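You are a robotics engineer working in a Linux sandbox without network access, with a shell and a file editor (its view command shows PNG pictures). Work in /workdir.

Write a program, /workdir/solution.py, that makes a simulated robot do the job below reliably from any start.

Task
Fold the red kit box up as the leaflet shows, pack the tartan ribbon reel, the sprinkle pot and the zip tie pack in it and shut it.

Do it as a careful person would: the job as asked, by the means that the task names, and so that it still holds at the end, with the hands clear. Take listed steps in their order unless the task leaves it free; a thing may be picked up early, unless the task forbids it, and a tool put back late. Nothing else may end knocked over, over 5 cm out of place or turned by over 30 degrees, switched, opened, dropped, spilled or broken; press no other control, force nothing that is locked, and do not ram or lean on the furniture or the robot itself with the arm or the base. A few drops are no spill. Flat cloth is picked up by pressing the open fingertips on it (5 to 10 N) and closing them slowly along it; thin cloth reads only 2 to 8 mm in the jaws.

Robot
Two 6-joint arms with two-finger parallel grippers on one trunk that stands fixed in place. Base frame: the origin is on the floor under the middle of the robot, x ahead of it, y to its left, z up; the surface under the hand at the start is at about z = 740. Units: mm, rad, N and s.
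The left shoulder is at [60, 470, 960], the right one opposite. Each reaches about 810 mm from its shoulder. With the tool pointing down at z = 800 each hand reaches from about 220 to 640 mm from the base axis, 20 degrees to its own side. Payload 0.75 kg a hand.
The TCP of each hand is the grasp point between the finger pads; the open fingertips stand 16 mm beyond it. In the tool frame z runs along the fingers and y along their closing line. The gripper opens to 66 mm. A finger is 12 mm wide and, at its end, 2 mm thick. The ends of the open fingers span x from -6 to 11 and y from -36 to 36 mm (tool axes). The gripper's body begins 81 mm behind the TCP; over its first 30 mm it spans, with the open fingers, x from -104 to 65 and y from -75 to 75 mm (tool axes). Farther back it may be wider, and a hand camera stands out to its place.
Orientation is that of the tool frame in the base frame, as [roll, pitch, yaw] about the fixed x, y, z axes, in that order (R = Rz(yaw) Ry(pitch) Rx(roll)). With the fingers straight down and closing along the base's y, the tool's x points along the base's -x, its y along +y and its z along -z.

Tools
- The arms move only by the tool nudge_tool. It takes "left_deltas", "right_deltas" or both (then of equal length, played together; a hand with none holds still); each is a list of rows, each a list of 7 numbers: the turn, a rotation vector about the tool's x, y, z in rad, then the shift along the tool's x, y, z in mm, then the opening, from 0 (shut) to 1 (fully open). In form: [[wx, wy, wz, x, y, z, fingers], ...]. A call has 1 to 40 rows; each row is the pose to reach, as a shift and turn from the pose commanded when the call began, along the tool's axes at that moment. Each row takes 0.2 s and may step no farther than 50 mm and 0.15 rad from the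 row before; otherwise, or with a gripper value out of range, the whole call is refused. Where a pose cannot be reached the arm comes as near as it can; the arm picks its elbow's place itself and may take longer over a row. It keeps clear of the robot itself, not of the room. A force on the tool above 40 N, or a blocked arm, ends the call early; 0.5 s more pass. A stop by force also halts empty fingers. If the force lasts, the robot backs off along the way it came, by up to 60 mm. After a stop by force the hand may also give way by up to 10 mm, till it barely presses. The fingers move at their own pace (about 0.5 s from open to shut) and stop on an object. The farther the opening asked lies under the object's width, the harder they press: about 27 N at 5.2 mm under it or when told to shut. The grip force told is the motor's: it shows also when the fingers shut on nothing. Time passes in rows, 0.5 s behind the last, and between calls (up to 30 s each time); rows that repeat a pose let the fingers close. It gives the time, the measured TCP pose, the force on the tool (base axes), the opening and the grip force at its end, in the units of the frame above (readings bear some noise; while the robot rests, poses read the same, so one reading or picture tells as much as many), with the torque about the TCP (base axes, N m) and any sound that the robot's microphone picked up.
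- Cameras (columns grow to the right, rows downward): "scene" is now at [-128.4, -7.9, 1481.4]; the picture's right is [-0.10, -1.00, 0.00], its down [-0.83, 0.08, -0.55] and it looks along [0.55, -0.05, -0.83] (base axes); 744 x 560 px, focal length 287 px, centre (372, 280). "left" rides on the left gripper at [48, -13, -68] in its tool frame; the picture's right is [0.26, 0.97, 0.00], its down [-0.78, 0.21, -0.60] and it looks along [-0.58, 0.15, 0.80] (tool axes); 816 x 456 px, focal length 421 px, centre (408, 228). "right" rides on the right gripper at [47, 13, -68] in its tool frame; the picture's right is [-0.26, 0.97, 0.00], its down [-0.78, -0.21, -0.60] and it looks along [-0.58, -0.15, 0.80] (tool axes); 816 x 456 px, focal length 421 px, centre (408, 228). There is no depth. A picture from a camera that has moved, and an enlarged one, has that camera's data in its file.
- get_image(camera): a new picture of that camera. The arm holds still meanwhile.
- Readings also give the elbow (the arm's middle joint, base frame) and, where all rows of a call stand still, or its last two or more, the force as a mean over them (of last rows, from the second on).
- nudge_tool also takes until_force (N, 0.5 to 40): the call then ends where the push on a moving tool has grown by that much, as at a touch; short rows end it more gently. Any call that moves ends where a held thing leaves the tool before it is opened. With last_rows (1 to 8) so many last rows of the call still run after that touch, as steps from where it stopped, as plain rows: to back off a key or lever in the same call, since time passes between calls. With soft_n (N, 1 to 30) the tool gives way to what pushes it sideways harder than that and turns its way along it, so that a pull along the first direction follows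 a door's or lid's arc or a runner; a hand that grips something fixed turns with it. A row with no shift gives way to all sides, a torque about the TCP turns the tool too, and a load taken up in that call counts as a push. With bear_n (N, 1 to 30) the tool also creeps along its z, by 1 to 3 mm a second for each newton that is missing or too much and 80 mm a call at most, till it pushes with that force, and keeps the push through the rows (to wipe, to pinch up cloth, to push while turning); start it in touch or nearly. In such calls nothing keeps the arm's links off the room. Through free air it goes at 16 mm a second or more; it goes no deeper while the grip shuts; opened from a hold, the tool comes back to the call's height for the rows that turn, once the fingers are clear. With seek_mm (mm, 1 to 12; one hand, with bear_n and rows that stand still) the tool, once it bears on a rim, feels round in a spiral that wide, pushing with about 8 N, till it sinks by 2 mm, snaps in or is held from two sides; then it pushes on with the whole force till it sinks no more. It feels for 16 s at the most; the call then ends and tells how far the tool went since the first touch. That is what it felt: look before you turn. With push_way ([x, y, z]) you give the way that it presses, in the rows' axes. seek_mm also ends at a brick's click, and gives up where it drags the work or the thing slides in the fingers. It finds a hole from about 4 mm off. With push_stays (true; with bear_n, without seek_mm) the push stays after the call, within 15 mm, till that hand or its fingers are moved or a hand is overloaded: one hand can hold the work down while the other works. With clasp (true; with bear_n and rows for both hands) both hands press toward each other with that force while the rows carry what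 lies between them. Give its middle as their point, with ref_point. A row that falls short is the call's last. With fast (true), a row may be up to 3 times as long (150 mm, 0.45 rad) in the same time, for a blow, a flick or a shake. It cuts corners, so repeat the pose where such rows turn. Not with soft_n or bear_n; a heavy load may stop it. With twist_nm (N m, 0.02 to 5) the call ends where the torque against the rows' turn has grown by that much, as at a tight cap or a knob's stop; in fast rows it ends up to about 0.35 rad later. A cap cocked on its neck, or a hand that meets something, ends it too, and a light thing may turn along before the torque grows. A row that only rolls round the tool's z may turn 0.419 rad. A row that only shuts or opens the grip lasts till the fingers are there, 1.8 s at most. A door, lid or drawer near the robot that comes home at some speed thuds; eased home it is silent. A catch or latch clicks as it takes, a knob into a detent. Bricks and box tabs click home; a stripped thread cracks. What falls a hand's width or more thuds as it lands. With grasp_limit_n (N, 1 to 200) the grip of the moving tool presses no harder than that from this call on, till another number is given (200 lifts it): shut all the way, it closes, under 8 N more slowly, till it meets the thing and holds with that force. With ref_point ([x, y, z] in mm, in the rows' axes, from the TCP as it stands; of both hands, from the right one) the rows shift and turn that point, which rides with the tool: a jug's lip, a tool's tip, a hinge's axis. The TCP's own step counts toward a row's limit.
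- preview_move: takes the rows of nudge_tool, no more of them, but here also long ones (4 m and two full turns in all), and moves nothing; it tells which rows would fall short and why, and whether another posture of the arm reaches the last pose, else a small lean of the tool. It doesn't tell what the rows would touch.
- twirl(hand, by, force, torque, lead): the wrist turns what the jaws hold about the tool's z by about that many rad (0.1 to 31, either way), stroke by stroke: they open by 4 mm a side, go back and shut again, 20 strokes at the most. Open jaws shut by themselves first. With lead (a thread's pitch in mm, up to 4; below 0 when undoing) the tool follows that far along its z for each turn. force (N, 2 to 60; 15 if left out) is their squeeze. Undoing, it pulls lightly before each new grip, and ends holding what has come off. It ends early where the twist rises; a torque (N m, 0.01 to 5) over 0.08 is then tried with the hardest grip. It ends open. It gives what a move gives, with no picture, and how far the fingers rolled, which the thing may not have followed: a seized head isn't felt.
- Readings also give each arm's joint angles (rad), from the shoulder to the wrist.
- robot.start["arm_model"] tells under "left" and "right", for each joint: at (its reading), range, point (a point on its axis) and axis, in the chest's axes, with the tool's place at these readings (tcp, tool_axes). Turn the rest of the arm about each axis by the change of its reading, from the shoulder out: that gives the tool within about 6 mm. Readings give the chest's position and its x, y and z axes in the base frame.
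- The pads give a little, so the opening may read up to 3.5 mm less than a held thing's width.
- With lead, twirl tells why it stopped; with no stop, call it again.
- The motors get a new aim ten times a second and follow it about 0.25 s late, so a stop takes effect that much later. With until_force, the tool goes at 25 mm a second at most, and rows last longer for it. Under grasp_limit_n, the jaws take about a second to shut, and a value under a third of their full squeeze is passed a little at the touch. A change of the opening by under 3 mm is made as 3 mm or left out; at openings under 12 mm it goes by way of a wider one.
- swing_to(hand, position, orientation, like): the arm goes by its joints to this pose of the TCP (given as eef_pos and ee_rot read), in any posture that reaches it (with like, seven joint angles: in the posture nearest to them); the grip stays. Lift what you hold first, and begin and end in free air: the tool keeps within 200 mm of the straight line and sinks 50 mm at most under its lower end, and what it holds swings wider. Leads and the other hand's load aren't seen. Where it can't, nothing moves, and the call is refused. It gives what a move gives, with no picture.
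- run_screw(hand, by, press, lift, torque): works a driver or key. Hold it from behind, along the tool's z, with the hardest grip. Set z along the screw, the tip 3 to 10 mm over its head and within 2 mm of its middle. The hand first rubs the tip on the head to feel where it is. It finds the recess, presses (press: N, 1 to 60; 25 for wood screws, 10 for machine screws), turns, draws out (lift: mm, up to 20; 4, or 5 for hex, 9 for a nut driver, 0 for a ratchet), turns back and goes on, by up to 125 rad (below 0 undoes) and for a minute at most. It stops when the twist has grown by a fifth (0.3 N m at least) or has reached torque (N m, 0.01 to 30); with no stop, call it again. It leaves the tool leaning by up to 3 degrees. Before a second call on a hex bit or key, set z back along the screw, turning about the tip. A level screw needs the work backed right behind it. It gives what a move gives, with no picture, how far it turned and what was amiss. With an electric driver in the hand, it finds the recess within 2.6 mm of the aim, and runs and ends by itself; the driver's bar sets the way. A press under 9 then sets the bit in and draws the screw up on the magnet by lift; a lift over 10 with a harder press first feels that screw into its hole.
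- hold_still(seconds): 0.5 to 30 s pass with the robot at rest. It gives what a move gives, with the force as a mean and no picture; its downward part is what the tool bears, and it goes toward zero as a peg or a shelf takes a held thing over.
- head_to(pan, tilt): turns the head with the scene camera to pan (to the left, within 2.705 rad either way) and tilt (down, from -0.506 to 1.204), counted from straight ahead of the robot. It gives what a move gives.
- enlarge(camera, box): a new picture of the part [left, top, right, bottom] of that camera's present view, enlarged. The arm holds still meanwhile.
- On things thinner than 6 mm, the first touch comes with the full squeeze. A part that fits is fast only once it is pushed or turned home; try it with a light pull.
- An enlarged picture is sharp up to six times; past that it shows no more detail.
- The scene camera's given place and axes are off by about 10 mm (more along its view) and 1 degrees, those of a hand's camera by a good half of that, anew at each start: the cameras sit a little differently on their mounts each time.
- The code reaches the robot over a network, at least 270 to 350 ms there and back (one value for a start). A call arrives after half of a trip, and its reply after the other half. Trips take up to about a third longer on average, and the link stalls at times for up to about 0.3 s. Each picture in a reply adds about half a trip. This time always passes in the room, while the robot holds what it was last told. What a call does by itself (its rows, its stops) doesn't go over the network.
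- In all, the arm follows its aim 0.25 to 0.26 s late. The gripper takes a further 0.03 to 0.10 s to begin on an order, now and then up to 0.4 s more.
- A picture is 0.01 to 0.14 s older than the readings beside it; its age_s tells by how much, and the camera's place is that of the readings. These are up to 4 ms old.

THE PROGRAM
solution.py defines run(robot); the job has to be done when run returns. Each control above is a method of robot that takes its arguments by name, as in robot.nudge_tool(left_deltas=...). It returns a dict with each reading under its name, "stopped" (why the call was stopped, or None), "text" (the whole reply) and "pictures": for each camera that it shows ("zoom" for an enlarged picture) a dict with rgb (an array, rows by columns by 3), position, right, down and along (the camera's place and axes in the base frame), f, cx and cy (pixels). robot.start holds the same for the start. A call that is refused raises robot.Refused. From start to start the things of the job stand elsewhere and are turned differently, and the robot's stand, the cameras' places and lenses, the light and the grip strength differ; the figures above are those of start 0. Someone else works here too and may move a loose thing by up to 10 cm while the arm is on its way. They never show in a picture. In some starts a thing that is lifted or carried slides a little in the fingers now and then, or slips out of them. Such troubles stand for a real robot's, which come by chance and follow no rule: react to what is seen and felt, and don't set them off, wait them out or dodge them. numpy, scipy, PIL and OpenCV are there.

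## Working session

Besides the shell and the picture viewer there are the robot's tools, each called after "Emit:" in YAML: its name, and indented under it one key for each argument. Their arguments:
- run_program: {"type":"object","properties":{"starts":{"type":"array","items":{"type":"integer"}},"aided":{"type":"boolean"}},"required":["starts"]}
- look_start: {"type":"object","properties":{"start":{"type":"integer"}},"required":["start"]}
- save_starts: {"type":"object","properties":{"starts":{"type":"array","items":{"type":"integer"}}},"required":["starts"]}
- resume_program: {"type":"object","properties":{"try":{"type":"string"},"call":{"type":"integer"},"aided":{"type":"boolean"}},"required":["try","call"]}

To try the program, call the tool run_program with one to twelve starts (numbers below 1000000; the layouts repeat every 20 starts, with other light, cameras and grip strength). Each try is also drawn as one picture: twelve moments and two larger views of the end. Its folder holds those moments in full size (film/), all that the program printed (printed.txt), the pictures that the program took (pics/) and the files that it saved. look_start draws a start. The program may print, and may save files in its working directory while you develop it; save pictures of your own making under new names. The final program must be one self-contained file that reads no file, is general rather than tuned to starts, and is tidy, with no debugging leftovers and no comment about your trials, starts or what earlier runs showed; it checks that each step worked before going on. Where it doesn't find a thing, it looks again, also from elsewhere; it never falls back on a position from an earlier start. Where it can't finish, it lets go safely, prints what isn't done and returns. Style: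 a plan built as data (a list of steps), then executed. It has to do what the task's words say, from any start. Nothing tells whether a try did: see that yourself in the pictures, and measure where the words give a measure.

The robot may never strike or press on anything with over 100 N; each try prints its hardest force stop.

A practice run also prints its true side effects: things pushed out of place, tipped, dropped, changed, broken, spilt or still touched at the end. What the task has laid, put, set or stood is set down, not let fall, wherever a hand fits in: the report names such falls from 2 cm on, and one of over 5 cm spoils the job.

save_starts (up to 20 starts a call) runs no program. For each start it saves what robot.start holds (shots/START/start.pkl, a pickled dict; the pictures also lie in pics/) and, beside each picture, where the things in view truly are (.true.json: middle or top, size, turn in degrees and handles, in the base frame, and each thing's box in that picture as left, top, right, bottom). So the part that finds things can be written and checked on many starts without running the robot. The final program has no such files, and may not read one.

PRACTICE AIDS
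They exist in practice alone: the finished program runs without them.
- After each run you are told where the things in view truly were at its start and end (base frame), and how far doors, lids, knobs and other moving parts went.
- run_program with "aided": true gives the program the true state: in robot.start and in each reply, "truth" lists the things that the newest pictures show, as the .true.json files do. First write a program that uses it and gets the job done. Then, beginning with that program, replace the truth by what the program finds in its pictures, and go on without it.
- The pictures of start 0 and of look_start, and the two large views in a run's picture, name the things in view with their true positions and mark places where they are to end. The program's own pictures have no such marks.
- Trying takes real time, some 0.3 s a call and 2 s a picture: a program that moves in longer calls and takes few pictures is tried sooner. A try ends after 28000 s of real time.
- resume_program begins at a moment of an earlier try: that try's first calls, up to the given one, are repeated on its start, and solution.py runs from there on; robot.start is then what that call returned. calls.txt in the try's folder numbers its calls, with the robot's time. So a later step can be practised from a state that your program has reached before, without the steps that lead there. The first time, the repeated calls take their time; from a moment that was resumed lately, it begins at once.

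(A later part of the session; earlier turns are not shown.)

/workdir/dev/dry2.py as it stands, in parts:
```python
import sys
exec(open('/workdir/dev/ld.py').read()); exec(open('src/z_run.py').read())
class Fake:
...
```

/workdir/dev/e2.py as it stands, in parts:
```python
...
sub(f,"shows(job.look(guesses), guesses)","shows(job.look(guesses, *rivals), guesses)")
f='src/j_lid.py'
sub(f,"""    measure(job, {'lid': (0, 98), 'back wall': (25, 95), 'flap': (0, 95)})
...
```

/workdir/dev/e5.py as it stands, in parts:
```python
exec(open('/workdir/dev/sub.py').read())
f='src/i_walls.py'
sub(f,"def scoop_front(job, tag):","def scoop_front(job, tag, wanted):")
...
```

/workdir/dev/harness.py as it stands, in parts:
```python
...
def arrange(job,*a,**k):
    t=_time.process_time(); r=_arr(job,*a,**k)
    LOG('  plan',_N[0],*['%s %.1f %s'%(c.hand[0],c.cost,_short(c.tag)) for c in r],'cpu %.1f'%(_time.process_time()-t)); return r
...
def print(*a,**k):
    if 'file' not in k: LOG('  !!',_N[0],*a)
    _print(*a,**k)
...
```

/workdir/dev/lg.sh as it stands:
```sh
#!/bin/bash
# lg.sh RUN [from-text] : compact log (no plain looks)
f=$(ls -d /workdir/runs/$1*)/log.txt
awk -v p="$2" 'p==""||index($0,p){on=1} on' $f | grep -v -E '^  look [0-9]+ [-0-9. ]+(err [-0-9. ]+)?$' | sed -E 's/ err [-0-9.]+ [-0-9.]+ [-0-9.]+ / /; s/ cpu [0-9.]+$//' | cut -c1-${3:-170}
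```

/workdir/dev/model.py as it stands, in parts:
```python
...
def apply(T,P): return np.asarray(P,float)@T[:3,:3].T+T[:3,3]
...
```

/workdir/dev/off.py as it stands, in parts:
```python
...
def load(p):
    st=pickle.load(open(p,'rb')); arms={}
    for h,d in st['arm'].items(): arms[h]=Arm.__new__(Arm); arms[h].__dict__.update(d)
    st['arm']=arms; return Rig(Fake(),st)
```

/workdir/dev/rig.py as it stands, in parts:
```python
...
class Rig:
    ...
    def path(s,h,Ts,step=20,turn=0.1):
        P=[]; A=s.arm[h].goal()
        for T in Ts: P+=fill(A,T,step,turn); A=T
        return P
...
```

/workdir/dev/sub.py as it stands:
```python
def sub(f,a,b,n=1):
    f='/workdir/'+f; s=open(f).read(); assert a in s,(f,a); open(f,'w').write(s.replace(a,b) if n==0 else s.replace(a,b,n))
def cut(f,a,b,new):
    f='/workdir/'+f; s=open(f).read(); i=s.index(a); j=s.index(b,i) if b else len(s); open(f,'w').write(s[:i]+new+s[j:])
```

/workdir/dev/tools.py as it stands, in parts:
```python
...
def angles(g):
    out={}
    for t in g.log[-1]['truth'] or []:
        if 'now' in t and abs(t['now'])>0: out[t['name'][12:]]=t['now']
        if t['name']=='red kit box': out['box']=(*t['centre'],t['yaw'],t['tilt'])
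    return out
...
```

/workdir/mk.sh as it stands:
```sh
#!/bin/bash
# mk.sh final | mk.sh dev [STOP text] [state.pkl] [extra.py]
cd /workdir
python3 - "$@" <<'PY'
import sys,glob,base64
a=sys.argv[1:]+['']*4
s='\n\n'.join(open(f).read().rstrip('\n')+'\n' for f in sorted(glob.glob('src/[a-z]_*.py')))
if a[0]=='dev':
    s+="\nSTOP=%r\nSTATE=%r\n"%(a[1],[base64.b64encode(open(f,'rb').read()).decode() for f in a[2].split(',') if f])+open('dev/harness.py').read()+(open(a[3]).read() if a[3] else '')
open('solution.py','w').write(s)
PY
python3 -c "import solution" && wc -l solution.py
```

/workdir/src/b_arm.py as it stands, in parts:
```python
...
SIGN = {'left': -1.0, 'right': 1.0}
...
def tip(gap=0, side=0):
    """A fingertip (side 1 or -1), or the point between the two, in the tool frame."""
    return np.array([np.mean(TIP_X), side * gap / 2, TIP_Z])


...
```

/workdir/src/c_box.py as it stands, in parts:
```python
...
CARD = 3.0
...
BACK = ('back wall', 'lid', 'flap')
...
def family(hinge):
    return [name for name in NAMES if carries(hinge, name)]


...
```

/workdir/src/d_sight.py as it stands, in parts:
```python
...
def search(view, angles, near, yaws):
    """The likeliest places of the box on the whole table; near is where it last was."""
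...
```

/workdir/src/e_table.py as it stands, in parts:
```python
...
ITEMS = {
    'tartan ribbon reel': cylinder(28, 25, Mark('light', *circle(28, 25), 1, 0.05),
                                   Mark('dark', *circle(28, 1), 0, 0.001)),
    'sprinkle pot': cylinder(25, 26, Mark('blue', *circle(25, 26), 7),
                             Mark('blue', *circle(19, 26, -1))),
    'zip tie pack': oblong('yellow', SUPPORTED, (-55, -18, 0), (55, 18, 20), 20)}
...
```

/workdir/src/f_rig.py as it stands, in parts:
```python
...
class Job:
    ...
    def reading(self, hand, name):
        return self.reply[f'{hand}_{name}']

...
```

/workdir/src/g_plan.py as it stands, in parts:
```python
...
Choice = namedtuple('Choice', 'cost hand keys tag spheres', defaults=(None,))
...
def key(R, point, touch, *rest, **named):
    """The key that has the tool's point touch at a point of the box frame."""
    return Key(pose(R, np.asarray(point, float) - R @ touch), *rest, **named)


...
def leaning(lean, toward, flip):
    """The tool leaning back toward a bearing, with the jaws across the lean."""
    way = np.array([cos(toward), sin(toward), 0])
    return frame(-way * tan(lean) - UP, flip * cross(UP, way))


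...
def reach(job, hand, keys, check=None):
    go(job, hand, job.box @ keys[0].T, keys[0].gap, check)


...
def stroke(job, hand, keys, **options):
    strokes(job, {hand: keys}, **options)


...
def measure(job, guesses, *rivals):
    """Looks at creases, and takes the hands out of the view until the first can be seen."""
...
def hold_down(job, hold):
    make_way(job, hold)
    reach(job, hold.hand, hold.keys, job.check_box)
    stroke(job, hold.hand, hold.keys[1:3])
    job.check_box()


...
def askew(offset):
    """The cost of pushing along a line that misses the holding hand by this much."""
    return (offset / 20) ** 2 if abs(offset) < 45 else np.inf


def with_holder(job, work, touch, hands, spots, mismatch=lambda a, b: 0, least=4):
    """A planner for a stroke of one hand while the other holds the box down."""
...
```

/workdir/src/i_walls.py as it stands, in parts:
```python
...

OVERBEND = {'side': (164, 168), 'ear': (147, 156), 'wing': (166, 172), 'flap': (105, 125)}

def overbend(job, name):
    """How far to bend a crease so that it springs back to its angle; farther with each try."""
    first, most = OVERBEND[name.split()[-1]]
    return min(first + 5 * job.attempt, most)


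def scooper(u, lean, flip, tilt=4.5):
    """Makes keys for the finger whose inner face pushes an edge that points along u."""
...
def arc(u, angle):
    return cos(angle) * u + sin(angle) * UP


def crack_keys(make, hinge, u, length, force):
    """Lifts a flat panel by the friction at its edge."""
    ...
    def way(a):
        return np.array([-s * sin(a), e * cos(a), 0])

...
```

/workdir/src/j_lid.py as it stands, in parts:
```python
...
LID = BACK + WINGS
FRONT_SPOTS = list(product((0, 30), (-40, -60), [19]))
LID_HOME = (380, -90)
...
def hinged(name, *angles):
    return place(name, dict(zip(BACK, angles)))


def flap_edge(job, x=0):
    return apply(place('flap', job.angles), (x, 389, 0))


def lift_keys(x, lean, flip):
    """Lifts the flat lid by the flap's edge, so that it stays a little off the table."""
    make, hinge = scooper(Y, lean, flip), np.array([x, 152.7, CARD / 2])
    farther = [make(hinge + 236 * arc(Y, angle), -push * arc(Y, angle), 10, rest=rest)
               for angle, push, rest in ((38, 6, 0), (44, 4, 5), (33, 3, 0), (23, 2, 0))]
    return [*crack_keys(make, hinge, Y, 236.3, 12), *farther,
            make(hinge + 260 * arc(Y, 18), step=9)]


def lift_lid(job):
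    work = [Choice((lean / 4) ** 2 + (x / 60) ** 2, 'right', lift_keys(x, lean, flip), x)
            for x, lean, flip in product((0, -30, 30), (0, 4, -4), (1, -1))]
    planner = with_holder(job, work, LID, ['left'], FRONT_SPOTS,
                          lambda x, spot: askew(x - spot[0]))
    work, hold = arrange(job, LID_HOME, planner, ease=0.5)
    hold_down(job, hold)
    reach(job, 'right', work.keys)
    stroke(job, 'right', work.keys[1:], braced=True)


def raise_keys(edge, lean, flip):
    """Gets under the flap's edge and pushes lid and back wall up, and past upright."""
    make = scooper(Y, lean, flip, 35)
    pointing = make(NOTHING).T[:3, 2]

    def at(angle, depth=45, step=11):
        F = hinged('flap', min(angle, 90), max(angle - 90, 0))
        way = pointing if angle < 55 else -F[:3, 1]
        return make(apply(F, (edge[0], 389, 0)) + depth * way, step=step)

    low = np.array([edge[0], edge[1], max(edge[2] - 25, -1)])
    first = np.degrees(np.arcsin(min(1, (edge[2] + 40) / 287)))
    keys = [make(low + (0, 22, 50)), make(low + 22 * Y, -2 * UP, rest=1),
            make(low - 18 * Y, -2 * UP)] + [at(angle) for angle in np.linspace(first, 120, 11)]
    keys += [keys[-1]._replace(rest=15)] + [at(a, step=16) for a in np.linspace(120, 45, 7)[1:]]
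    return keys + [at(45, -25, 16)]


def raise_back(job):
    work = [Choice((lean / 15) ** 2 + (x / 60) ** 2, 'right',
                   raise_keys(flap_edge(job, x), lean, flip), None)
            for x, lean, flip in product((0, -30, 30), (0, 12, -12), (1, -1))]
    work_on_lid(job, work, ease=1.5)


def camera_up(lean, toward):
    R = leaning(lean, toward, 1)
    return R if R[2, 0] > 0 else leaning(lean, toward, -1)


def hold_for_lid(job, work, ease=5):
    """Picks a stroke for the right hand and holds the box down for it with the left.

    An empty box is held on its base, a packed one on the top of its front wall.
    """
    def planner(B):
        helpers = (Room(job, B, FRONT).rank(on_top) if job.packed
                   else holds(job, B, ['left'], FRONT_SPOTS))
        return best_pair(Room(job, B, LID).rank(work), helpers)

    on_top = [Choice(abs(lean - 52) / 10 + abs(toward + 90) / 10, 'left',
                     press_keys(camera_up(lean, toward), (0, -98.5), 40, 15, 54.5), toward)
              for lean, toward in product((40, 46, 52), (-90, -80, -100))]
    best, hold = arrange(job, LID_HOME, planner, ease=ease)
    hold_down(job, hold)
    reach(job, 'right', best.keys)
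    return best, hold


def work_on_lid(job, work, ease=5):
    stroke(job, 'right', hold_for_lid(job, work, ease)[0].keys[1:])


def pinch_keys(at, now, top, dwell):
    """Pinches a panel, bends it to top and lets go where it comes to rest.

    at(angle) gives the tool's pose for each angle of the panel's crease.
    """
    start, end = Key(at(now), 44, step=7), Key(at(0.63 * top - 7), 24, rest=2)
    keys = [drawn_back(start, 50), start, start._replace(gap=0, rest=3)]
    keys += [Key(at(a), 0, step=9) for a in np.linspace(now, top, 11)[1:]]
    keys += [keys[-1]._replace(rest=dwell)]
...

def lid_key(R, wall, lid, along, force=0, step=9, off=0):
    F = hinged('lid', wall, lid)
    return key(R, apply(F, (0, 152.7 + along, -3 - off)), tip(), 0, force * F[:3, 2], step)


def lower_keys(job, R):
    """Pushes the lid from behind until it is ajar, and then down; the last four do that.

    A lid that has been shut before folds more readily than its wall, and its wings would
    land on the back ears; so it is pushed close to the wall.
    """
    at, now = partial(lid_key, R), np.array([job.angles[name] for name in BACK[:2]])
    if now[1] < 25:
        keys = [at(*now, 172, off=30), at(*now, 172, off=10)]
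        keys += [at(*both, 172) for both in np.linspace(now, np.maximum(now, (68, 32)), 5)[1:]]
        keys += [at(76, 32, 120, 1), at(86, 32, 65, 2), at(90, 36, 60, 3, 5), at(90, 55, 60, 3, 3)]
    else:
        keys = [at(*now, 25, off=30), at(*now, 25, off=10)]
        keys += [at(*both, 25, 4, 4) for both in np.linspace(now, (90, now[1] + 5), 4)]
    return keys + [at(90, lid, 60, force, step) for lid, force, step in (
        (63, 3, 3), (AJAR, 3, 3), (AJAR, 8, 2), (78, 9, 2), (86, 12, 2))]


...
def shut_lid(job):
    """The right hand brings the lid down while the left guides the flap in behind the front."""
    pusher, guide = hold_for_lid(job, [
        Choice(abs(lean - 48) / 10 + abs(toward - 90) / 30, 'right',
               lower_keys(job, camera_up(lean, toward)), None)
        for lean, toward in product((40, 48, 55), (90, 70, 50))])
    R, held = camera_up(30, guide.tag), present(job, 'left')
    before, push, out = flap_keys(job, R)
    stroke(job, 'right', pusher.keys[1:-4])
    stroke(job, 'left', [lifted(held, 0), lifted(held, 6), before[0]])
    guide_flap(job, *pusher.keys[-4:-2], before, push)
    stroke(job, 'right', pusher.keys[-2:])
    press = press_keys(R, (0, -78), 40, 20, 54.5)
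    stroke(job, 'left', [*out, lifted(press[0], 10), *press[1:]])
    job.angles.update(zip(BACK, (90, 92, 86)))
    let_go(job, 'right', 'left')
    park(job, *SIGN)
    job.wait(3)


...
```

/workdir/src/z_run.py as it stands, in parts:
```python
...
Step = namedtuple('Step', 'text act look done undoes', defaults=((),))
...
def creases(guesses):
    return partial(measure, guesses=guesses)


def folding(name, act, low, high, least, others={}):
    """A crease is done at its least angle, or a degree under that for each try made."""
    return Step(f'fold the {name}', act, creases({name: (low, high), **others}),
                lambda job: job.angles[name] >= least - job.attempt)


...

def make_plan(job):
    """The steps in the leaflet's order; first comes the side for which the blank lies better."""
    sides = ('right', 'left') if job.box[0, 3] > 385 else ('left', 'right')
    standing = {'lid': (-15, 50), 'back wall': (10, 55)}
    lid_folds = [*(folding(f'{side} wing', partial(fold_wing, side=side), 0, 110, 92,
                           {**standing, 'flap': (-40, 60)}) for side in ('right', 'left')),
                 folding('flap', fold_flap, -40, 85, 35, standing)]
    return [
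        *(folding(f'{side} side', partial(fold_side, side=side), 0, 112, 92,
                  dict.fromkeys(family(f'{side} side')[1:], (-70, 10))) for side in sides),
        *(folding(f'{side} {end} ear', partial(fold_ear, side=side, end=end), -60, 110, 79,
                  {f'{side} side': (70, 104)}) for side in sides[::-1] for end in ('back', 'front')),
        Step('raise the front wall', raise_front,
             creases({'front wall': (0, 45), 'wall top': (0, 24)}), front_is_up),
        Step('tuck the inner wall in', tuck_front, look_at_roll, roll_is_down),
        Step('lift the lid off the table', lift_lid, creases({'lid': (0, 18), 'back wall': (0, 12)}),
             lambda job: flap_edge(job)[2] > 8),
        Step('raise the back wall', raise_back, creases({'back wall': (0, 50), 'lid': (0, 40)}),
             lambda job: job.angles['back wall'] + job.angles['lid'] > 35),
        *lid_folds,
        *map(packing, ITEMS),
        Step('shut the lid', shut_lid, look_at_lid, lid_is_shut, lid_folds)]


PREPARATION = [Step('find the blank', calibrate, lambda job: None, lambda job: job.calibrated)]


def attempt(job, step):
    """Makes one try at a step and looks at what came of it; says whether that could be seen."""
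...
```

```bash
cd /workdir && awk '/^RAISE THE BACK/{on=1} /^FOLD THE LEFT WING/{on=0} on' runs/107_start137/log.txt | cut -c1-150;  awk '/^RAISE THE BACK/{on=1} /^FOLD THE LEFT WING/{on=0} on' runs/107_start135/log.txt | cut -c1-150; cat runs/113_start137/log.txt | cut -c1-150; cat runs/115_start134/log.txt | cut -c1-150; cat runs/115_start134/printed.txt runs/114_start137/printed.txt
```

```text
RAISE THE BACK WALL try 0 call 323 t 857
  plan 323 r 0.3 None l 2.8 (0,-40) cpu 0.1
  look 326 378 -77 180.5 err 3.4 2.2 0.7 iw?96/91 lbe?101/85
  look 329 378 -77 180.5 err 3.5 2.1 0.7 iw?96/91 lbe?101/85
  look 334 379 -74 180.8 err 3.4 10.6 0.7 iw?96/91 bw=29/33 l=19/37 lbe?101/86
FOLD THE RIGHT WING try 0 call 334 t 895
  plan 334 r 0.2 None l 0.9 (0,-40) cpu 0.1
  look 337 379 -74 180.8 err 3.4 10.5 0.7 iw?96/91 l=19/37 lbe?101/86
  look 340 379 -74 180.8 err 3.3 10.4 0.7 iw?96/91 l=19/37 lbe?101/86
  look 346 379 -75 180.8 err 3.5 1.5 0.7 iw?96/91 bw=31/33 l=14/8 f?-25/-27 rw=95/94 lbe?101/86
RAISE THE BACK WALL try 0 call 304 t 815
  plan 304 r 0.2 None l 2.6 (30,-60) cpu 0.1
  look 307 359 -92 181.1 err 1.8 1.9 0.2 wt=84/90 iw?96/89 lfe?102/90
  look 310 359 -92 181.0 err 2.0 2.1 0.1 wt?84/90 iw?96/90 lfe?102/90
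  look 315 360 -90 181.1 err 2.3 3.2 0.1 wt?84/90 iw?96/90 bw=29/34 l=19/14 lfe?102/90
FOLD THE RIGHT WING try 0 call 315 t 853
  plan 315 r 0.1 None l 1.1 (0,-40) cpu 0.1
  look 318 359 -90 181.2 err 2.0 3.2 0.4 wt=84/90 iw?96/90 l=19/14 lfe?102/90
  look 321 359 -90 181.1 err 1.9 3.4 0.3 wt=84/90 iw?96/90 l=19/14 lfe?102/90
  look 327 360 -90 181.4 err 2.6 2.2 -0.0 wt=84/90 iw?96/90 bw=32/34 l=10/4 f=-31/-27 rw=94/93 lfe?102/90
LIFT THE LID OFF THE TABLE try 0 call 270 t 724
  slide 270 359 -91 180.9 -> 380 -78 180.9 ['r(0,30)']
  look 275 358 -91 180.9 err 3.6 2.3 0.9 iw?96/91 lbe?101/85
  look 279 376 -79 180.0 err 3.3 2.4 0.7 iw?96/91 lbe?101/85
  plan 280 r 0.0 0 l 1.1 (0,-40) cpu 2.0
  look 283 376 -80 180.0 err 3.4 2.3 0.7 iw?96/91 lbe?101/85
  look 286 377 -80 180.0 err 3.3 2.3 0.8 iw?96/91 lbe?101/85
  look 290 377 -80 180.1 err 3.7 2.5 0.7 iw?96/91 bw=-2/0 l=9/7 lbe?101/85
RAISE THE BACK WALL try 0 call 290 t 784
  plan 290 r 0.3 None l 2.8 (0,-40) cpu 0.2
  look 293 377 -80 180.1 err 3.6 2.2 0.6 iw?96/91 lbe?101/85
  look 296 377 -80 180.1 err 3.6 2.2 0.6 iw?96/91 lbe?101/85
  look 301 377 -80 180.1 err 3.6 4.9 0.6 iw?96/91 bw=1/5 l=36/41 lbe?101/86
STOP 301
END 301 t 822 cpu 6
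RAISE THE BACK WALL try 0 call 272 t 727
  plan 272 r 0.4 None l 2.4 (30,-40) cpu 0.2
  look 275 381 -91 179.6 err 0.2 -0.7 -0.3 wt=84/90 iw?96/89
  look 278 381 -91 179.6 err 0.1 -0.5 -0.3 wt=84/90 iw?96/89
END 300 t 770 cpu 2
(293.5,101.1):8,15,1 (270.9,150.1):14,21,2 (236.5,193.7):21,25,2 (195.3,229.6):30,30,2 (156.5,254.4):40,30,2 (112.5,267.7):49,33,2 (65.7,276.3):60,34,2 (26.3,275.9):69,34,2 (-10.7,266.6):78,34,2 (-36.4,257.4):83,35,2
(288.8,114.8):5,22,1 (263.3,162):9,29,1 (229.8,202.9):15,36,1 (190,236.4):20,43,1 (150.5,257.7):24,52,1 (107.3,271.5):25,62,1 (62.8,277.5):25,74,1 (25.5,277.2):24,84,1 (-9.4,267.8):23,94,1 (-42,253.3):5,37,1
```

```bash
cd /workdir && cat dev/sub.py && python3 - <<'E'
import sys; sys.path.insert(0,'dev')
from sub import *
f='src/j_lid.py'
cut(f,'def lift_keys','def raise_keys','''def lift_keys(x, lean, flip):
    """Lifts the flat lid by the flap's edge; the last two keys let it down again."""
    make, hinge = scooper(Y, lean, flip), np.array([x, 152.7, CARD / 2])
    return crack_keys(make, hinge, Y, 236.3, 12) + [
        make(hinge + 236 * arc(Y, 23), -2 * arc(Y, 30), 9), make(hinge + 260 * arc(Y, 18), step=9)]


def lift_lid(job):
    """A lid that is still felt on the finger at the top stays a little off the table."""
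    work = [Choice((lean / 4) ** 2 + (x / 60) ** 2, 'right', lift_keys(x, lean, flip), x)
            for x, lean, flip in product((0, -30, 30), (0, 4, -4), (1, -1))]
    planner = with_holder(job, work, LID, ['left'], FRONT_SPOTS,
                          lambda x, spot: askew(x - spot[0]))
    work, hold = arrange(job, LID_HOME, planner, ease=0.5)
    hold_down(job, hold)
    reach(job, 'right', work.keys)
    stroke(job, 'right', work.keys[1:-2], braced=True)
    borne = job.reading('right', 'grasp_force') > 0.8
    stroke(job, 'right', work.keys[-2:], braced=True)
    job.angles.update(zip(BACK, (0, 2.5 * borne)))


''')
E
grep -n "def raise_keys" -B3 src/j_lid.py; ls runs/107_start137/*.pkl runs/107_start138/*.pkl runs/102_start128/*.pkl| tr '\n' ' '; grep -E "^LIFT.*try 0" runs/107_start13[78]/log.txt runs/102_start128/log.txt
```

```text
def sub(f,a,b,n=1):
    f='/workdir/'+f; s=open(f).read(); assert a in s,(f,a); open(f,'w').write(s.replace(a,b) if n==0 else s.replace(a,b,n))
def cut(f,a,b,new):
    f='/workdir/'+f; s=open(f).read(); i=s.index(a); j=s.index(b,i) if b else len(s); open(f,'w').write(s[:i]+new+s[j:])
36-    job.angles.update(zip(BACK, (0, 2.5 * borne)))
37-
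38-
39:def raise_keys(edge, lean, flip):
runs/102_start128/shots.pkl runs/102_start128/state_0.pkl runs/102_start128/state_121.pkl runs/102_start128/state_141.pkl runs/102_start128/state_152.pkl runs/102_start128/state_170.pkl runs/102_start128/state_196.pkl runs/102_start128/state_207.pkl runs/102_start128/state_251.pkl runs/102_start128/state_265.pkl runs/102_start128/state_308.pkl runs/102_start128/state_319.pkl runs/102_start128/state_327.pkl runs/102_start128/state_335.pkl runs/102_start128/state_343.pkl runs/102_start128/state_59.pkl runs/102_start128/state_90.pkl runs/107_start137/shots.pkl runs/107_start137/state_0.pkl runs/107_start137/state_127.pkl runs/107_start137/state_156.pkl runs/107_start137/state_166.pkl runs/107_start137/state_177.pkl runs/107_start137/state_188.pkl runs/107_start137/state_212.pkl runs/107_start137/state_238.pkl runs/107_start137/state_269.pkl runs/107_start137/state_291.pkl runs/107_start137/state_299.pkl runs/107_start137/state_307.pkl runs/107_start137/state_315.pkl runs/107_start137/state_323.pkl runs/107_start137/state_334.pkl runs/107_start137/state_346.pkl runs/107_start137/state_356.pkl runs/107_start137/state_364.pkl runs/107_start137/state_389.pkl runs/107_start137/state_401.pkl runs/107_start137/state_414.pkl runs/107_start137/state_59.pkl runs/107_start137/state_96.pkl runs/107_start138/shots.pkl runs/107_start138/state_0.pkl runs/107_start138/state_109.pkl runs/107_start138/state_141.pkl runs/107_start138/state_153.pkl runs/107_start138/state_177.pkl runs/107_start138/state_189.pkl runs/107_start138/state_200.pkl runs/107_start138/state_234.pkl runs/107_start138/state_257.pkl runs/107_start138/state_266.pkl runs/107_start138/state_274.pkl runs/107_start138/state_282.pkl runs/107_start138/state_293.pkl runs/107_start138/state_305.pkl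 runs/107_start138/state_316.pkl runs/107_start138/state_324.pkl runs/107_start138/state_350.pkl runs/107_start138/state_362.pkl runs/107_start138/state_375.pkl runs/107_start138/state_59.pkl runs/107_start138/state_92.pkl runs/107_start137/log.txt:LIFT THE LID OFF THE TABLE try 0 call 269 t 724
runs/107_start138/log.txt:LIFT THE LID OFF THE TABLE try 0 call 257 t 680
runs/102_start128/log.txt:LIFT THE LID OFF THE TABLE try 0 call 308 t 806
```

```bash
cd /workdir && python3 - <<'E'
import sys; sys.path.insert(0,'dev')
from sub import *
f='src/j_lid.py'
cut(f,'def raise_back','def hold_for_lid','''def camera_up(lean, toward):
    R = leaning(lean, toward, 1)
    return R if R[2, 0] > 0 else leaning(lean, toward, -1)


def lid_key(R, wall, lid, along, force=0, step=9, off=0):
    """The key for pushing on the lid's outside, this far along from the back wall."""
    F = hinged('lid', wall, lid)
    return key(R, apply(F, (0, 152.7 + along, -3 - off)), tip(), 0, force * F[:3, 2], step)


def from_behind(keys, leans):
    """The choices for pushing the lid from behind; keys makes the stroke for an orientation."""
    return [Choice(abs(lean - leans[0]) / 10 + abs(toward - 90) / 30, 'right',
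                   keys(camera_up(lean, toward)), None)
            for lean, toward in product(leans, (90, 70, 50))]


def stuck_wall_keys(job, R):
    """Stands the lid up and slides down it, to push a back wall that has stuck at the ears."""
    at, now = partial(lid_key, R), [job.angles[name] for name in BACK[:2]]
    keys = [at(*now, 172, off=30), at(*now, 172, off=10), at(22, 62, 172), at(24, 75, 25)]
    keys += [at(wall, 60, 25, 6, 4) for wall in (40, 60, 80, 90)]
    return keys + [keys[-1]._replace(rest=10), at(60, 45, 60), at(30, 40, 172, off=20)]


def raise_back(job):
    work = [Choice((lean / 15) ** 2 + (x / 60) ** 2, 'right',
                   raise_keys(flap_edge(job, x), lean, flip), None)
            for x, lean, flip in product((0, -30, 30), (0, 12, -12), (1, -1))]
    if job.angles['lid'] > 25:
        work = from_behind(partial(stuck_wall_keys, job), (55, 48, 62))
    work_on_lid(job, work, ease=1.5)


''')
cut(f,'def lid_key(R, wall, lid, along, force=0, step=9, off=0):\n    F =','def lower_keys','')
sub(f,'''    pusher, guide = hold_for_lid(job, [
        Choice(abs(lean - 48) / 10 + abs(toward - 90) / 30, 'right',
               lower_keys(job, camera_up(lean, toward)), None)
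        for lean, toward in product((40, 48, 55), (90, 70, 50))])
''','''    pusher, guide = hold_for_lid(job, from_behind(partial(lower_keys, job), (48, 40, 55)))
''')
f='src/z_run.py'
sub(f,'''        Step('lift the lid off the table', lift_lid, creases({'lid': (0, 18), 'back wall': (0, 12)}),
             lambda job: flap_edge(job)[2] > 8),
        Step('raise the back wall', raise_back, creases({'back wall': (0, 50), 'lid': (0, 40)}),
             lambda job: job.angles['back wall'] + job.angles['lid'] > 35),
''','''        lift,
        Step('raise the back wall', raise_back, creases({'back wall': (0, 50), 'lid': (0, 50)}),
             lambda job: job.angles['back wall'] > 18, [lift]),
''')
sub(f,'''    return [
        *(folding(f'{side} side\'''','''    lift = Step('lift the lid off the table', lift_lid, creases({}),
                lambda job: flap_edge(job)[2] > 8)
    return [
        *(folding(f'{side} side\'''')
E
grep -n "def shows" -A8 src/*.py; cat > /tmp/x.py <<'E'
_rs=_restore
def _restore(robot):
    job,t=_rs(robot); job.levelled=True
    return job,('raise the back wall' if 'wing' in t else t)
E
./mk.sh dev "right wing" runs/113_start137/state_301.pkl,runs/107_start138/state_257.pkl,runs/102_start128/state_308.pkl /tmp/x.py; head -3 runs/113_start137/calls.txt; tail -3 runs/113_start137/calls.txt
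```

```text
src/d_sight.py:226:def shows(seen, guesses):
src/d_sight.py-227-    """Whether the crease that matters, the first of the guesses, is among those seen."""
src/d_sight.py-228-    return seen >= set(list(guesses)[:1])
src/d_sight.py-229-
src/d_sight.py-230-
src/d_sight.py-231-def search(view, angles, near, yaws):
src/d_sight.py-232-    """The likeliest places of the box on the whole table; near is where it last was."""
src/d_sight.py-233-    seen, found = np.float32(plan_view(view, view.card)), []
src/d_sight.py-234-    for yaw in yaws:
2494 solution.py
1 1.8 s swing_to
2 4.1 s swing_to
3 4.5 s get_image
299 815.2 s nudge_tool
300 822.0 s nudge_tool
301 822.4 s enlarge
```

Emit:
resume_program:
  try: "113_start137"
  call: 301
  aided: true

```text
start 137: the program ran to its end; ended at 1159 s after 156 calls; force stops 5, the hardest at 40 N; side effects: none; picture: runs/116_start137/film.png
truly, at the start (base frame, mm): red kit box middle [292.0, -130.0, 741.0], turned 151.0 degrees; tartan ribbon reel middle [514.0, 183.0, 756.0], turned 89.0 degrees; red kit box inside top [291.0, -131.0, 743.0], turned 151.0 degrees; sprinkle pot middle [429.0, 185.0, 757.0], turned 89.0 degrees; zip tie pack middle [344.0, 186.0, 754.0], turned 89.0 degrees; trims tray middle [424.0, 185.0, 746.0], turned 89.0 degrees; towel middle [430.0, 383.0, 761.0], its own corners [[564.0, 397.0, 742.0], [491.0, 445.0, 741.0], [295.0, 319.0, 763.0], [421.0, 398.0, 783.0]], 21% lying open; red kit box left side middle [399.0, -190.0, 741.0], turned to -0.0 degrees (shut 90.0, open 0.0); red kit box front wall middle [355.0, -19.0, 741.0], turned to -0.0 degrees (shut 90.0, open 0.0); red kit box back wall middle [230.0, -241.0, 741.0], turned to -0.0 degrees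 (shut 90.0, open 0.0); red kit box wall top middle [369.0, 6.0, 741.0], turned to -0.0 degrees (shut 90.0, open 0.0); red kit box left front ear middle [461.0, -79.0, 741.0], turned to -0.0 degrees (shut 90.0, open 0.0); red kit box right side middle [186.0, -70.0, 741.0], turned to 0.0 degrees (shut 90.0, open 0.0); red kit box left back ear middle [336.0, -300.0, 741.0], turned to 0.0 degrees (shut 90.0, open 0.0); red kit box inner wall middle [383.0, 31.0, 741.0], turned to -0.0 degrees (shut 90.0, open 0.0); red kit box right front ear middle [248.0, 41.0, 741.0], turned to 0.0 degrees (shut 90.0, open 0.0)
truly, at the end (base frame, mm): red kit box middle [380.0, -22.0, 741.0], turned -179.0 degrees; tartan ribbon reel middle [514.0, 212.0, 756.0], turned 88.0 degrees; red kit box inside top [380.0, -23.0, 743.0], turned -179.0 degrees; sprinkle pot middle [429.0, 215.0, 757.0], turned 88.0 degrees; zip tie pack middle [344.0, 218.0, 754.0], turned 89.0 degrees; towel middle [430.0, 383.0, 761.0], its own corners [[564.0, 397.0, 742.0], [491.0, 445.0, 741.0], [295.0, 319.0, 763.0], [421.0, 398.0, 783.0]], 21% lying open; red kit box lid flap middle [387.0, -279.0, 936.0], turned to 1.1 degrees (shut 90.0, open 0.0); red t-shirt middle [474.0, -753.0, 772.0], its own corners (two of the hem, then the upper outer ends) [[470.0, -674.0, 741.0], [478.0, -746.0, 741.0], [376.0, -802.0, 741.0], [551.0, -698.0, 741.0]], the middle of its top edge [451.0, -837.0, 745.0], 21% lying open; red kit box right lid wing middle [273.0, -226.0, 836.0], turned to 0.0 degrees (shut 90.0, open 0.0); trims tray middle [424.0, 218.0, 746.0], turned 88.0 degrees; red kit box lid middle [386.0, -221.0, 833.0], turned to 51.7 degrees (shut 90.0, open 0.0); red kit box left lid wing middle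 [498.0, -220.0, 836.0], turned to 0.1 degrees (shut 90.0, open 0.0)
truly, parts that move: red kit box left side turns from 90 (shut) to 0 (open) degrees: -0 at the start, -0 to 91.2 on the way, 90.6 at the end; red kit box front wall turns from 90 (shut) to 0 (open) degrees: -0 at the start, -0 to 89.5 on the way, 89.4 at the end; red kit box back wall turns from 90 (shut) to 0 (open) degrees: -0 at the start, -0 to 24.6 on the way, 9.2 at the end; red kit box wall top turns from 90 (shut) to 0 (open) degrees: -0 at the start, -0 to 88.3 on the way, 88.3 at the end; red kit box left front ear turns from 90 (shut) to 0 (open) degrees: -0 at the start, -0 to -0 on the way, -0 at the end; red kit box right side turns from 90 (shut) to 0 (open) degrees: 0 at the start, 0 to 90.3 on the way, 90.2 at the end; red kit box left back ear turns from 90 (shut) to 0 (open) degrees: 0 at the start, 0 to 85.7 on the way, 85 at the end; red kit box inner wall turns from 90 (shut) to 0 (open) degrees: -0 at the start, -0 to 90.9 on the way, 90.9 at the end
Trying to raise the back wall: a hand was blocked.
Trying to raise the back wall: a hand was blocked.
Trying to raise the back wall: a hand was blocked.
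Trying to raise the back wall: a hand was blocked.
Trying to raise the back wall: a hand was blocked.
NOT DONE raise the back wall
```

Emit:
resume_program:
  try: "107_start138"
  call: 257
  aided: true

```text
start 138: the program ran to its end; ended at 742 s after 21 calls; force stops 1, the hardest at 40 N; side effects: kit box is still touched; picture: runs/117_start138/film.png
truly, at the start (base frame, mm): red kit box middle [416.0, -93.0, 741.0], turned 151.0 degrees; tartan ribbon reel middle [302.0, 284.0, 756.0], turned -82.0 degrees; red kit box inside top [415.0, -94.0, 743.0], turned 151.0 degrees; sprinkle pot middle [386.0, 296.0, 757.0], turned -82.0 degrees; zip tie pack middle [470.0, 309.0, 754.0], turned -82.0 degrees; red kit box right side middle [309.0, -33.0, 741.0], turned to 0.0 degrees (shut 90.0, open 0.0); red kit box right front ear middle [371.0, 78.0, 741.0], turned to -0.0 degrees (shut 90.0, open 0.0); red kit box front wall middle [478.0, 18.0, 741.0], turned to -0.0 degrees (shut 90.0, open 0.0); red kit box wall top middle [492.0, 44.0, 741.0], turned to -0.0 degrees (shut 90.0, open 0.0); red kit box right back ear middle [248.0, -144.0, 741.0], turned to 0.0 degrees (shut 90.0, open 0.0); red kit box inner wall middle [505.0, 69.0, 741.0], turned to 0.0 degrees (shut 90.0, open 0.0); trims tray middle [391.0, 297.0, 746.0], turned -82.0 degrees; red kit box back wall middle [354.0, -204.0, 741.0], turned to -0.0 degrees (shut 90.0, open 0.0); red kit box left side middle [523.0, -152.0, 741.0], turned to 0.0 degrees (shut 90.0, open 0.0); red kit box left front ear middle [584.0, -41.0, 741.0], turned to -0.0 degrees (shut 90.0, open 0.0); towel middle [480.0, 483.0, 761.0], its own corners [[614.0, 497.0, 742.0],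 [541.0, 545.0, 741.0], [345.0, 419.0, 763.0], [471.0, 498.0, 783.0]], 21% lying open
truly, at the end (base frame, mm): red kit box middle [372.0, -72.0, 741.0], turned 178.0 degrees; tartan ribbon reel middle [302.0, 284.0, 756.0], turned -82.0 degrees; red kit box inside top [372.0, -74.0, 743.0], turned 178.0 degrees; sprinkle pot middle [386.0, 296.0, 757.0], turned -82.0 degrees; zip tie pack middle [470.0, 309.0, 754.0], turned -82.0 degrees; red kit box inner wall middle [375.0, 23.0, 768.0], turned to 97.4 degrees (shut 90.0, open 0.0); red kit box front wall middle [376.0, 30.0, 767.0], turned to 89.5 degrees (shut 90.0, open 0.0); red kit box right side middle [276.0, -69.0, 767.0], turned to 90.3 degrees (shut 90.0, open 0.0); red kit box wall top middle [376.0, 27.0, 793.0], turned to 81.7 degrees (shut 90.0, open 0.0); red kit box lid flap middle [362.0, -366.0, 922.0], turned to 1.4 degrees (shut 90.0, open 0.0); red kit box left side middle [468.0, -75.0, 767.0], turned to 91.5 degrees (shut 90.0, open 0.0); red kit box right back ear middle [301.0, -170.0, 767.0], turned to 86.2 degrees (shut 90.0, open 0.0); red kit box back wall middle [368.0, -195.0, 755.0], turned to 31.1 degrees (shut 90.0, open 0.0); red kit box left back ear middle [436.0, -173.0, 766.0], turned to 87.9 degrees (shut 90.0, open 0.0); red kit box lid middle [365.0, -284.0, 837.0], turned to 14.7 degrees (shut 90.0, open 0.0); red kit box left lid wing middle [477.0, -291.0, 840.0], turned to 0.0 degrees (shut 90.0, open 0.0)
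truly, parts that move: red kit box right side turns from 90 (shut) to 0 (open) degrees: 0 at the start, 0 to 154.7 on the way, 90.3 at the end; red kit box right front ear turns from 90 (shut) to 0 (open) degrees: -0 at the start, -53.8 to 128.7 on the way, 89.6 at the end; red kit box front wall turns from 90 (shut) to 0 (open) degrees: -0 at the start, -0 to 89.7 on the way, 89.5 at the end; red kit box wall top turns from 90 (shut) to 0 (open) degrees: -0 at the start, -0.2 to 97.8 on the way, 81.7 at the end; red kit box right back ear turns from 90 (shut) to 0 (open) degrees: 0 at the start, -54.3 to 132.4 on the way, 86.2 at the end; red kit box inner wall turns from 90 (shut) to 0 (open) degrees: 0 at the start, -1.5 to 101.7 on the way, 97.4 at the end; red kit box back wall turns from 90 (shut) to 0 (open) degrees: -0 at the start, -0.1 to 81.1 on the way, 31.1 at the end; red kit box left side turns from 90 (shut) to 0 (open) degrees: 0 at the start, 0 to 162.2 on the way, 91.5 at the end
```

```bash
cd /workdir
python3 - <<'E'
import pickle,glob,re,os
import numpy as np
for d in sorted(glob.glob('runs/107_*')+glob.glob('runs/102_*')+glob.glob('runs/089_*')):
    log=open(d+'/log.txt').read()
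    m=re.search(r'(LIFT THE LID[A-Z ]*) try 0 call (\d+)',log)
    if not m: continue
    st=pickle.load(open(d+'/state_%s.pkl'%m[2],'rb')); A=st['TA']; E=st['angles']
    ears=['right back ear','left back ear','right front ear','left front ear']
    tries=[len(re.findall('FOLD THE %s try'%e.upper(),log)) for e in ears]
    print(os.path.basename(d),' '.join('%s %.0f(%.0f,%d)'%(''.join(w[0] for w in e.split()),A[e],E[e],t) for e,t in zip(ears,tries)),'sides %.0f %.0f'%(A['right side'],A['left side']))
E
awk '/^FOLD THE LEFT BACK EAR/{on=1} /^RAISE THE FRONT/{on=0} on' runs/107_start137/detail.txt | cut -c1-190 | head -40
```

```text
089_start101 rbe 86(87,1) lbe 90(90,1) rfe 90(87,1) lfe 90(89,1) sides 90 91
089_start103 rbe 86(87,1) lbe 86(96,1) rfe 90(86,1) lfe 90(89,1) sides 90 92
089_start104 rbe 85(86,1) lbe 86(87,1) rfe 90(85,1) lfe 90(90,1) sides 90 92
089_start106 rbe 87(87,1) lbe 85(85,1) rfe 90(86,1) lfe 90(104,1) sides 90 92
089_start111 rbe 84(85,1) lbe 85(86,1) rfe 90(86,1) lfe 90(104,1) sides 90 92
089_start112 rbe 84(84,1) lbe 88(89,1) rfe 90(86,1) lfe 90(86,1) sides 90 90
089_start119 rbe 86(87,1) lbe 85(85,1) rfe 90(87,1) lfe 90(86,1) sides 90 90
102_start120 rbe 86(87,1) lbe 87(87,1) rfe 90(88,1) lfe 90(88,1) sides 90 91
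102_start121 rbe 86(87,1) lbe 90(90,1) rfe 90(87,1) lfe 90(89,1) sides 90 92
102_start122 rbe 86(88,1) lbe 85(86,1) rfe 90(86,1) lfe 90(90,1) sides 90 91
102_start123 rbe 86(86,1) lbe 88(88,2) rfe 90(86,1) lfe 90(93,2) sides 90 92
102_start125 rbe 86(87,1) lbe 85(85,1) rfe 90(87,1) lfe 90(104,1) sides 90 92
102_start126 rbe 86(86,1) lbe 85(85,1) rfe 90(87,1) lfe 90(100,1) sides 90 91
102_start127 rbe 87(88,1) lbe 84(85,1) rfe 90(87,1) lfe 90(88,1) sides 90 91
102_start128 rbe 85(86,1) lbe 86(87,1) rfe 90(86,1) lfe 90(88,2) sides 91 90
102_start129 rbe 86(88,1) lbe 85(86,1) rfe 90(87,1) lfe 90(89,1) sides 90 91
107_start130 rbe 86(87,1) lbe 84(85,1) rfe 90(86,1) lfe 90(89,1) sides 90 91
107_start131 rbe 85(85,1) lbe 85(85,1) rfe 90(87,1) lfe 90(104,1) sides 90 92
107_start132 rbe 85(86,1) lbe 88(89,1) rfe 90(87,1) lfe 90(86,1) sides 90 90
107_start133 rbe 87(87,1) lbe 86(86,1) rfe 90(87,1) lfe 90(100,1) sides 90 91
107_start134 rbe 87(88,1) lbe 86(86,1) rfe 90(85,1) lfe 90(89,1) sides 90 91
107_start135 rbe 84(86,1) lbe 84(85,1) rfe 90(86,1) lfe 90(102,1) sides 90 92
107_start136 rbe 86(87,1) lbe 85(85,1) rfe 90(87,1) lfe 90(99,1) sides 90 92
107_start137 rbe 87(87,1) lbe 85(101,1) rfe 90(86,1) lfe 90(90,1) sides 90 91
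107_start138 rbe 86(86,1) lbe 88(88,1) rfe 90(86,1) lfe 90(89,1) sides 90 92
107_start139 rbe 85(86,1) lbe 88(89,1) rfe 90(87,1) lfe 90(88,1) sides 90 90
FOLD THE LEFT BACK EAR try 0 call 177 t 464
  plan 177 r 2.6 None l 1.7 (-50,-130) cpu 0.3
178 nudg t467 | r5 at 1 52 28 short -3 -1 1 push 0 0 0 F 2 1 -7 gap 61 grip 0.1
179 nudg t470 | l13 at -53 -126 55 short 1 -0 0 push 0 0 0 F 7 -9 2 gap 60 grip 0.1
  look 180 383 -139 181.1 err 3.8 3.1 0.7 lfe?-45/-29
181 nudg t472 | l2 at -54 -129 23 short 1 2 1 push 0 0 0 F -1 1 3 gap 60 grip 0.1
182 nudg t474 | l6 at -51 -128 4 short -1 2 1 push 0 0 -11 F -2 -0 20 gap 60 grip 0.1
  look 183 383 -140 181.1 err 3.7 3.2 0.6 lfe?-45/-29
184 nudg t483 | l0 at -51 -129 4 short -1 2 1 push 0 0 -11 F 5 -8 18 gap 60 grip 0.1 | r38 at -107 115 72 short 0 -1 0 push 0 0 0 F 0 -1 2 gap 58 grip 0.1
185 nudg t492 | l0 at -51 -129 4 short -1 2 1 push 0 0 -11 F 3 -6 18 gap 60 grip 0.0 | r40 at -61 46 17 short 23 53 58 push 0 0 0 F -2 1 4 gap 58 grip 0.2
186 nudg t501 | l0 at -51 -129 4 short -1 2 1 push 0 0 -11 F 2 -5 17 gap 60 grip 0.1 | r40 at -39 95 11 short 0 3 65 push 0 0 0 F 9 4 2 gap 58 grip 0.3
187 nudg t503 | l0 at -51 -129 4 short -1 2 1 push 0 0 -11 F 2 -5 17 gap 60 grip 0.1 | r7 at -39 100 75 short -0 -1 0 push 0 0 0 F 2 -1 -6 gap 58 grip 0.1
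  look 188 383 -140 181.1 err 3.9 3.3 0.7 ls=93/92 lfe?-45/-27 lbe=101/101
FOLD THE LEFT FRONT EAR try 0 call 188 t 503
  slide 188 383 -140 181.1 -> 340 -162 181.1 ['r(0,30)']
189 nudg t512 | l5 at -53 -127 31 short 0 -0 -1 push 0 0 0 F -6 8 -5 gap 60 grip 0.1
190 nudg t516 | l19 at 44 -619 246 short -1 -2 -1 push 0 0 0 F -7 0 2 gap 60 grip 0.0
191 nudg t522 | r21 at -4 31 54 short -1 -1 1 push 0 0 0 F -3 -1 4 gap 0 grip 25.0
  look 192 383 -141 181.0 err 3.7 3.5 0.8 lfe?-45/-26
193 nudg t523 | r2 at -4 29 22 short -1 -0 0 push 0 0 0 F -1 -1 4 gap 0 grip 24.8
194 nudg t525 | r6 at -3 31 3 short -2 -1 1 push 0 0 -11 F -3 -4 20 gap 0 grip 25.3
195 nudg t527 | r6 at 39 52 3 short 0 -2 1 push 0 0 -11 F -9 -8 1 gap 0 grip 25.3
  look 196 348 -159 182.4 err 4.1 2.7 0.7 lfe?-45/-35 lbe?101/86
197 nudg t529 | r1 at 11 38 3 short 0 -2 1 push 0 0 -11 F -9 -7 0 gap 0 grip 25.1
  look 198 341 -162 182.6 err 4.3 2.7 0.6 lfe?-45/-35 lbe?101/86
199 nudg t532 | r5 at 5 37 29 short -1 -1 -0 push 0 0 0 F 1 1 -8 gap 0 grip 25.4
  plan 199 l 5.0 None r 3.7 (0,55) cpu 6.8
200 nudg t541 | r40 at 1 48 54 short -3 3 1 push 0 0 0 F -7 -6 -4 gap 60 grip 0.2
201 nudg t543 | r5 at -2 51 55 short -0 0 -0 push 0 0 0 F -7 -6 -4 gap 60 grip 0.0
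  look 202 340 -162 182.6 err 4.1 2.5 0.7 lfe?-45/-35 lbe?101/86
203 nudg t545 | r2 at -3 51 23 short -0 -1 0 push 0 0 0 F -2 -2 4 gap 60 grip 0.1
204 nudg t547 | r6 at -1 52 3 short -1 -2 1 push 0 0 -7 F 0 -1 11 gap 60 grip 0.1
  look 205 340 -162 182.7 err 4.1 2.5 0.7 lfe?-45/-35 lbe?101/86
206 nudg t552 | l18 at -107 -114 72 short 0 -1 -1 push 0 0 0 F 10 -11 3 gap 57 grip 0.1 | r0 at -1 52 3 short -1 -2 1 push 0 0 -7 F 1 -0 13 gap 60 grip 0.0
207 nudg t561 | l40 at -34 -78 17 short -0 -25 51 push 0 0 0 F 5 -12 3 gap 57 grip 1.1 | r0 at -1 52 3 short -1 -2 1 push 0 0 -7 F 1 -0 14 gap 60 grip 0.1
208 nudg t569 | l40 at -35 -104 15 short 1 0 53 push 0 0 0 F -4 10 -7 gap 57 grip 0.1 | r0 at -1 52 3 short -1 -2 1 push 0 0 -7 F 0 0 13 gap 60 grip 0.1
209 nudg t571 | l5 at -36 -104 70 short 2 1 -3 push 0 0 0 F -1 -2 -6 gap 57 grip 0.0 | r0 at -1 52 3 short -1 -2 1 push 0 0 -7 F 1 0 13 gap 60 grip 0.1
  look 210 340 -162 182.7 err 4.2 2.6 0.8 ls=93/92 lfe?-45/87 lbe?101/86
211 nudg t577 | l19 at -17 -642 245 short 0 0 -1 push 0 0 0 F -7 1 1 gap 57 grip 0.1 | r0 at -1 52 3 short -1 -2 1 push 0 0 -7 F 0 0 14 gap 60 grip 0.0
  look 212 340 -162 182.7 err 4.1 2.6 0.8 ls=93/92 lfe=90/87 lbe?101/86
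```

```bash
cd /workdir && python3 - <<'E'
import sys; sys.path.insert(0,'dev')
from sub import *
f='src/j_lid.py'
s=open(f).read()
i=s.index('def camera_up'); j=s.index('def raise_back'); k=s.index('def hold_for_lid')
cam=s[i:s.index('def lid_key')]
s=s[:i]+'''def raise_back(job):
    work = [Choice((lean / 15) ** 2 + (x / 60) ** 2, 'right',
                   raise_keys(flap_edge(job, x), lean, flip), None)
            for x, lean, flip in product((0, -30, 30), (0, 12, -12), (1, -1))]
    work_on_lid(job, work, ease=1.5)


def back_is_up(job):
    return job.angles['back wall'] > 18


def look_at_back(job):
    """Where the lid has folded and its wall has not, the back ears stand in the wall's way."""
    measure(job, {'back wall': (0, 50), 'lid': (0, 50)})
    if job.angles['lid'] > 25 and not back_is_up(job):
        job.angles.update({f'{side} back ear': 75 for side in SIGN})


'''+cam+s[k:]
open(f,'w').write(s)
sub(f,'''    pusher, guide = hold_for_lid(job, from_behind(partial(lower_keys, job), (48, 40, 55)))
''','''    pusher, guide = hold_for_lid(job, [
        Choice(abs(lean - 48) / 10 + abs(toward - 90) / 30, 'right',
               lower_keys(job, camera_up(lean, toward)), None)
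        for lean, toward in product((40, 48, 55), (90, 70, 50))])
''')
sub(f,'def lower_keys','''def lid_key(R, wall, lid, along, force=0, step=9, off=0):
    """The key for pushing on the lid's outside, this far along from the back wall."""
    F = hinged('lid', wall, lid)
    return key(R, apply(F, (0, 152.7 + along, -3 - off)), tip(), 0, force * F[:3, 2], step)


def lower_keys''')
f='src/i_walls.py'
sub(f,"OVERBEND = {'side': (164, 168), 'ear': (147, 156), 'wing': (166, 172), 'flap': (105, 125)}",
"OVERBEND = {'side': (164, 168), 'front ear': (147, 156), 'back ear': (157, 162),\n            'wing': (166, 172), 'flap': (105, 125)}")
sub(f,"OVERBEND[name.split()[-1]]","OVERBEND[name.split(' ', 1)[-1]]")
f='src/z_run.py'
cut(f,'def make_plan','PREPARATION =','''def make_plan(job):
    """The steps in the leaflet's order; first comes the side for which the blank lies better."""
    order = ('right', 'left') if job.box[0, 3] > 385 else ('left', 'right')
    standing = {'lid': (-15, 50), 'back wall': (10, 55)}
    sides = [folding(f'{side} side', partial(fold_side, side=side), 0, 112, 92,
                     dict.fromkeys(family(f'{side} side')[1:], (-70, 10))) for side in order]
    ears = [folding(f'{side} {end} ear', partial(fold_ear, side=side, end=end), -60, 110, 79,
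                    {f'{side} side': (70, 104)})
            for side in order[::-1] for end in ('back', 'front')]
    lift = Step('lift the lid off the table', lift_lid, creases({}),
                lambda job: flap_edge(job)[2] > 8)
    lid_folds = [*(folding(f'{side} wing', partial(fold_wing, side=side), 0, 110, 92,
                           {**standing, 'flap': (-40, 60)}) for side in ('right', 'left')),
                 folding('flap', fold_flap, -40, 85, 35, standing)]
    return [
        *sides,
        *ears,
        Step('raise the front wall', raise_front,
             creases({'front wall': (0, 45), 'wall top': (0, 24)}), front_is_up),
        Step('tuck the inner wall in', tuck_front, look_at_roll, roll_is_down),
        lift,
        Step('raise the back wall', raise_back, look_at_back, back_is_up, [*ears[::2], lift]),
        *lid_folds,
        *map(packing, ITEMS),
        Step('shut the lid', shut_lid, look_at_lid, lid_is_shut, lid_folds)]


''')
E
cat > /tmp/x.py <<'E'
_rs=_restore
def _restore(robot):
    job,t=_rs(robot); job.levelled=True
    return job,('raise the back wall' if 'wing' in t else t)
E
./mk.sh dev "right wing" runs/113_start137/state_301.pkl /tmp/x.py; bash dev/lg.sh 117; grep -A14 "^LIFT" runs/117*/detail.txt | cut -c1-200
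```

```text
2494 solution.py
LIFT THE LID OFF THE TABLE try 0 call 258 t 680
  plan 258 r 0.1 0 l 0.7 (0,-40)
RAISE THE BACK WALL try 0 call 267 t 704
  plan 267 r 0.3 None l 1.2 (30,-40)
  look 278 380 -69 178.9 bw=28/31 l=19/36
STOP 278
END 278 t 742
LIFT THE LID OFF THE TABLE try 0 call 258 t 680
  plan 258 r 0.1 0 l 0.7 (0,-40) cpu 0.1
259 nudg t686 | l17 at -1 -35 54 short -1 -0 1 push 0 0 0 F 10 -12 2 gap 60 grip 0.1
  look 260 374 -72 177.2 err 7.0 2.0 0.8 
261 nudg t688 | l2 at 2 -34 22 short -2 -1 1 push 0 0 0 F -2 3 3 gap 60 grip 0.0
262 nudg t690 | l8 at 1 -34 3 short -2 -1 1 push 0 0 -19 F 4 -6 21 gap 60 grip 0.0
  look 263 375 -72 177.2 err 7.2 2.1 0.8 
264 nudg t694 | l0 at 1 -34 3 short -2 -1 1 push 0 0 -19 F 6 -4 23 gap 60 grip 0.0 | r9 at 2 367 33 short -2 -2 0 push 0 0 0 F -2 1 5 gap 62 grip 0.1
265 nudg t702 | l35 at 1 -34 3 short -2 -2 1 push 0 5 -19 F -2 -1 26 gap 60 grip 0.0 | r35 at -0 323 129 short 0 -0 -2 push 0 -8 -4 F -2 9 -3 gap 63 grip 3.3
266 nudg t704 | l8 at 1 -34 3 short -2 -2 1 push 0 0 -19 F -4 5 24 gap 60 grip 0.1 | r8 at 0 368 83 short -0 1 1 push 0 0 0 F -2 -0 5 gap 62 grip 0.1
  look 267 375 -72 177.3 err 7.1 2.1 0.7 
RAISE THE BACK WALL try 0 call 267 t 704
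  plan 267 r 0.3 None l 1.2 (30,-40) cpu 0.1
268 nudg t707 | l7 at -0 -35 30 short -1 -0 -1 push 0 0 0 F -0 0 -5 gap 60 grip 0.0
269 nudg t709 | l4 at 29 -35 56 short -1 -0 -2 push 0 0 0 F -9 15 -3 gap 60 grip 0.0
```

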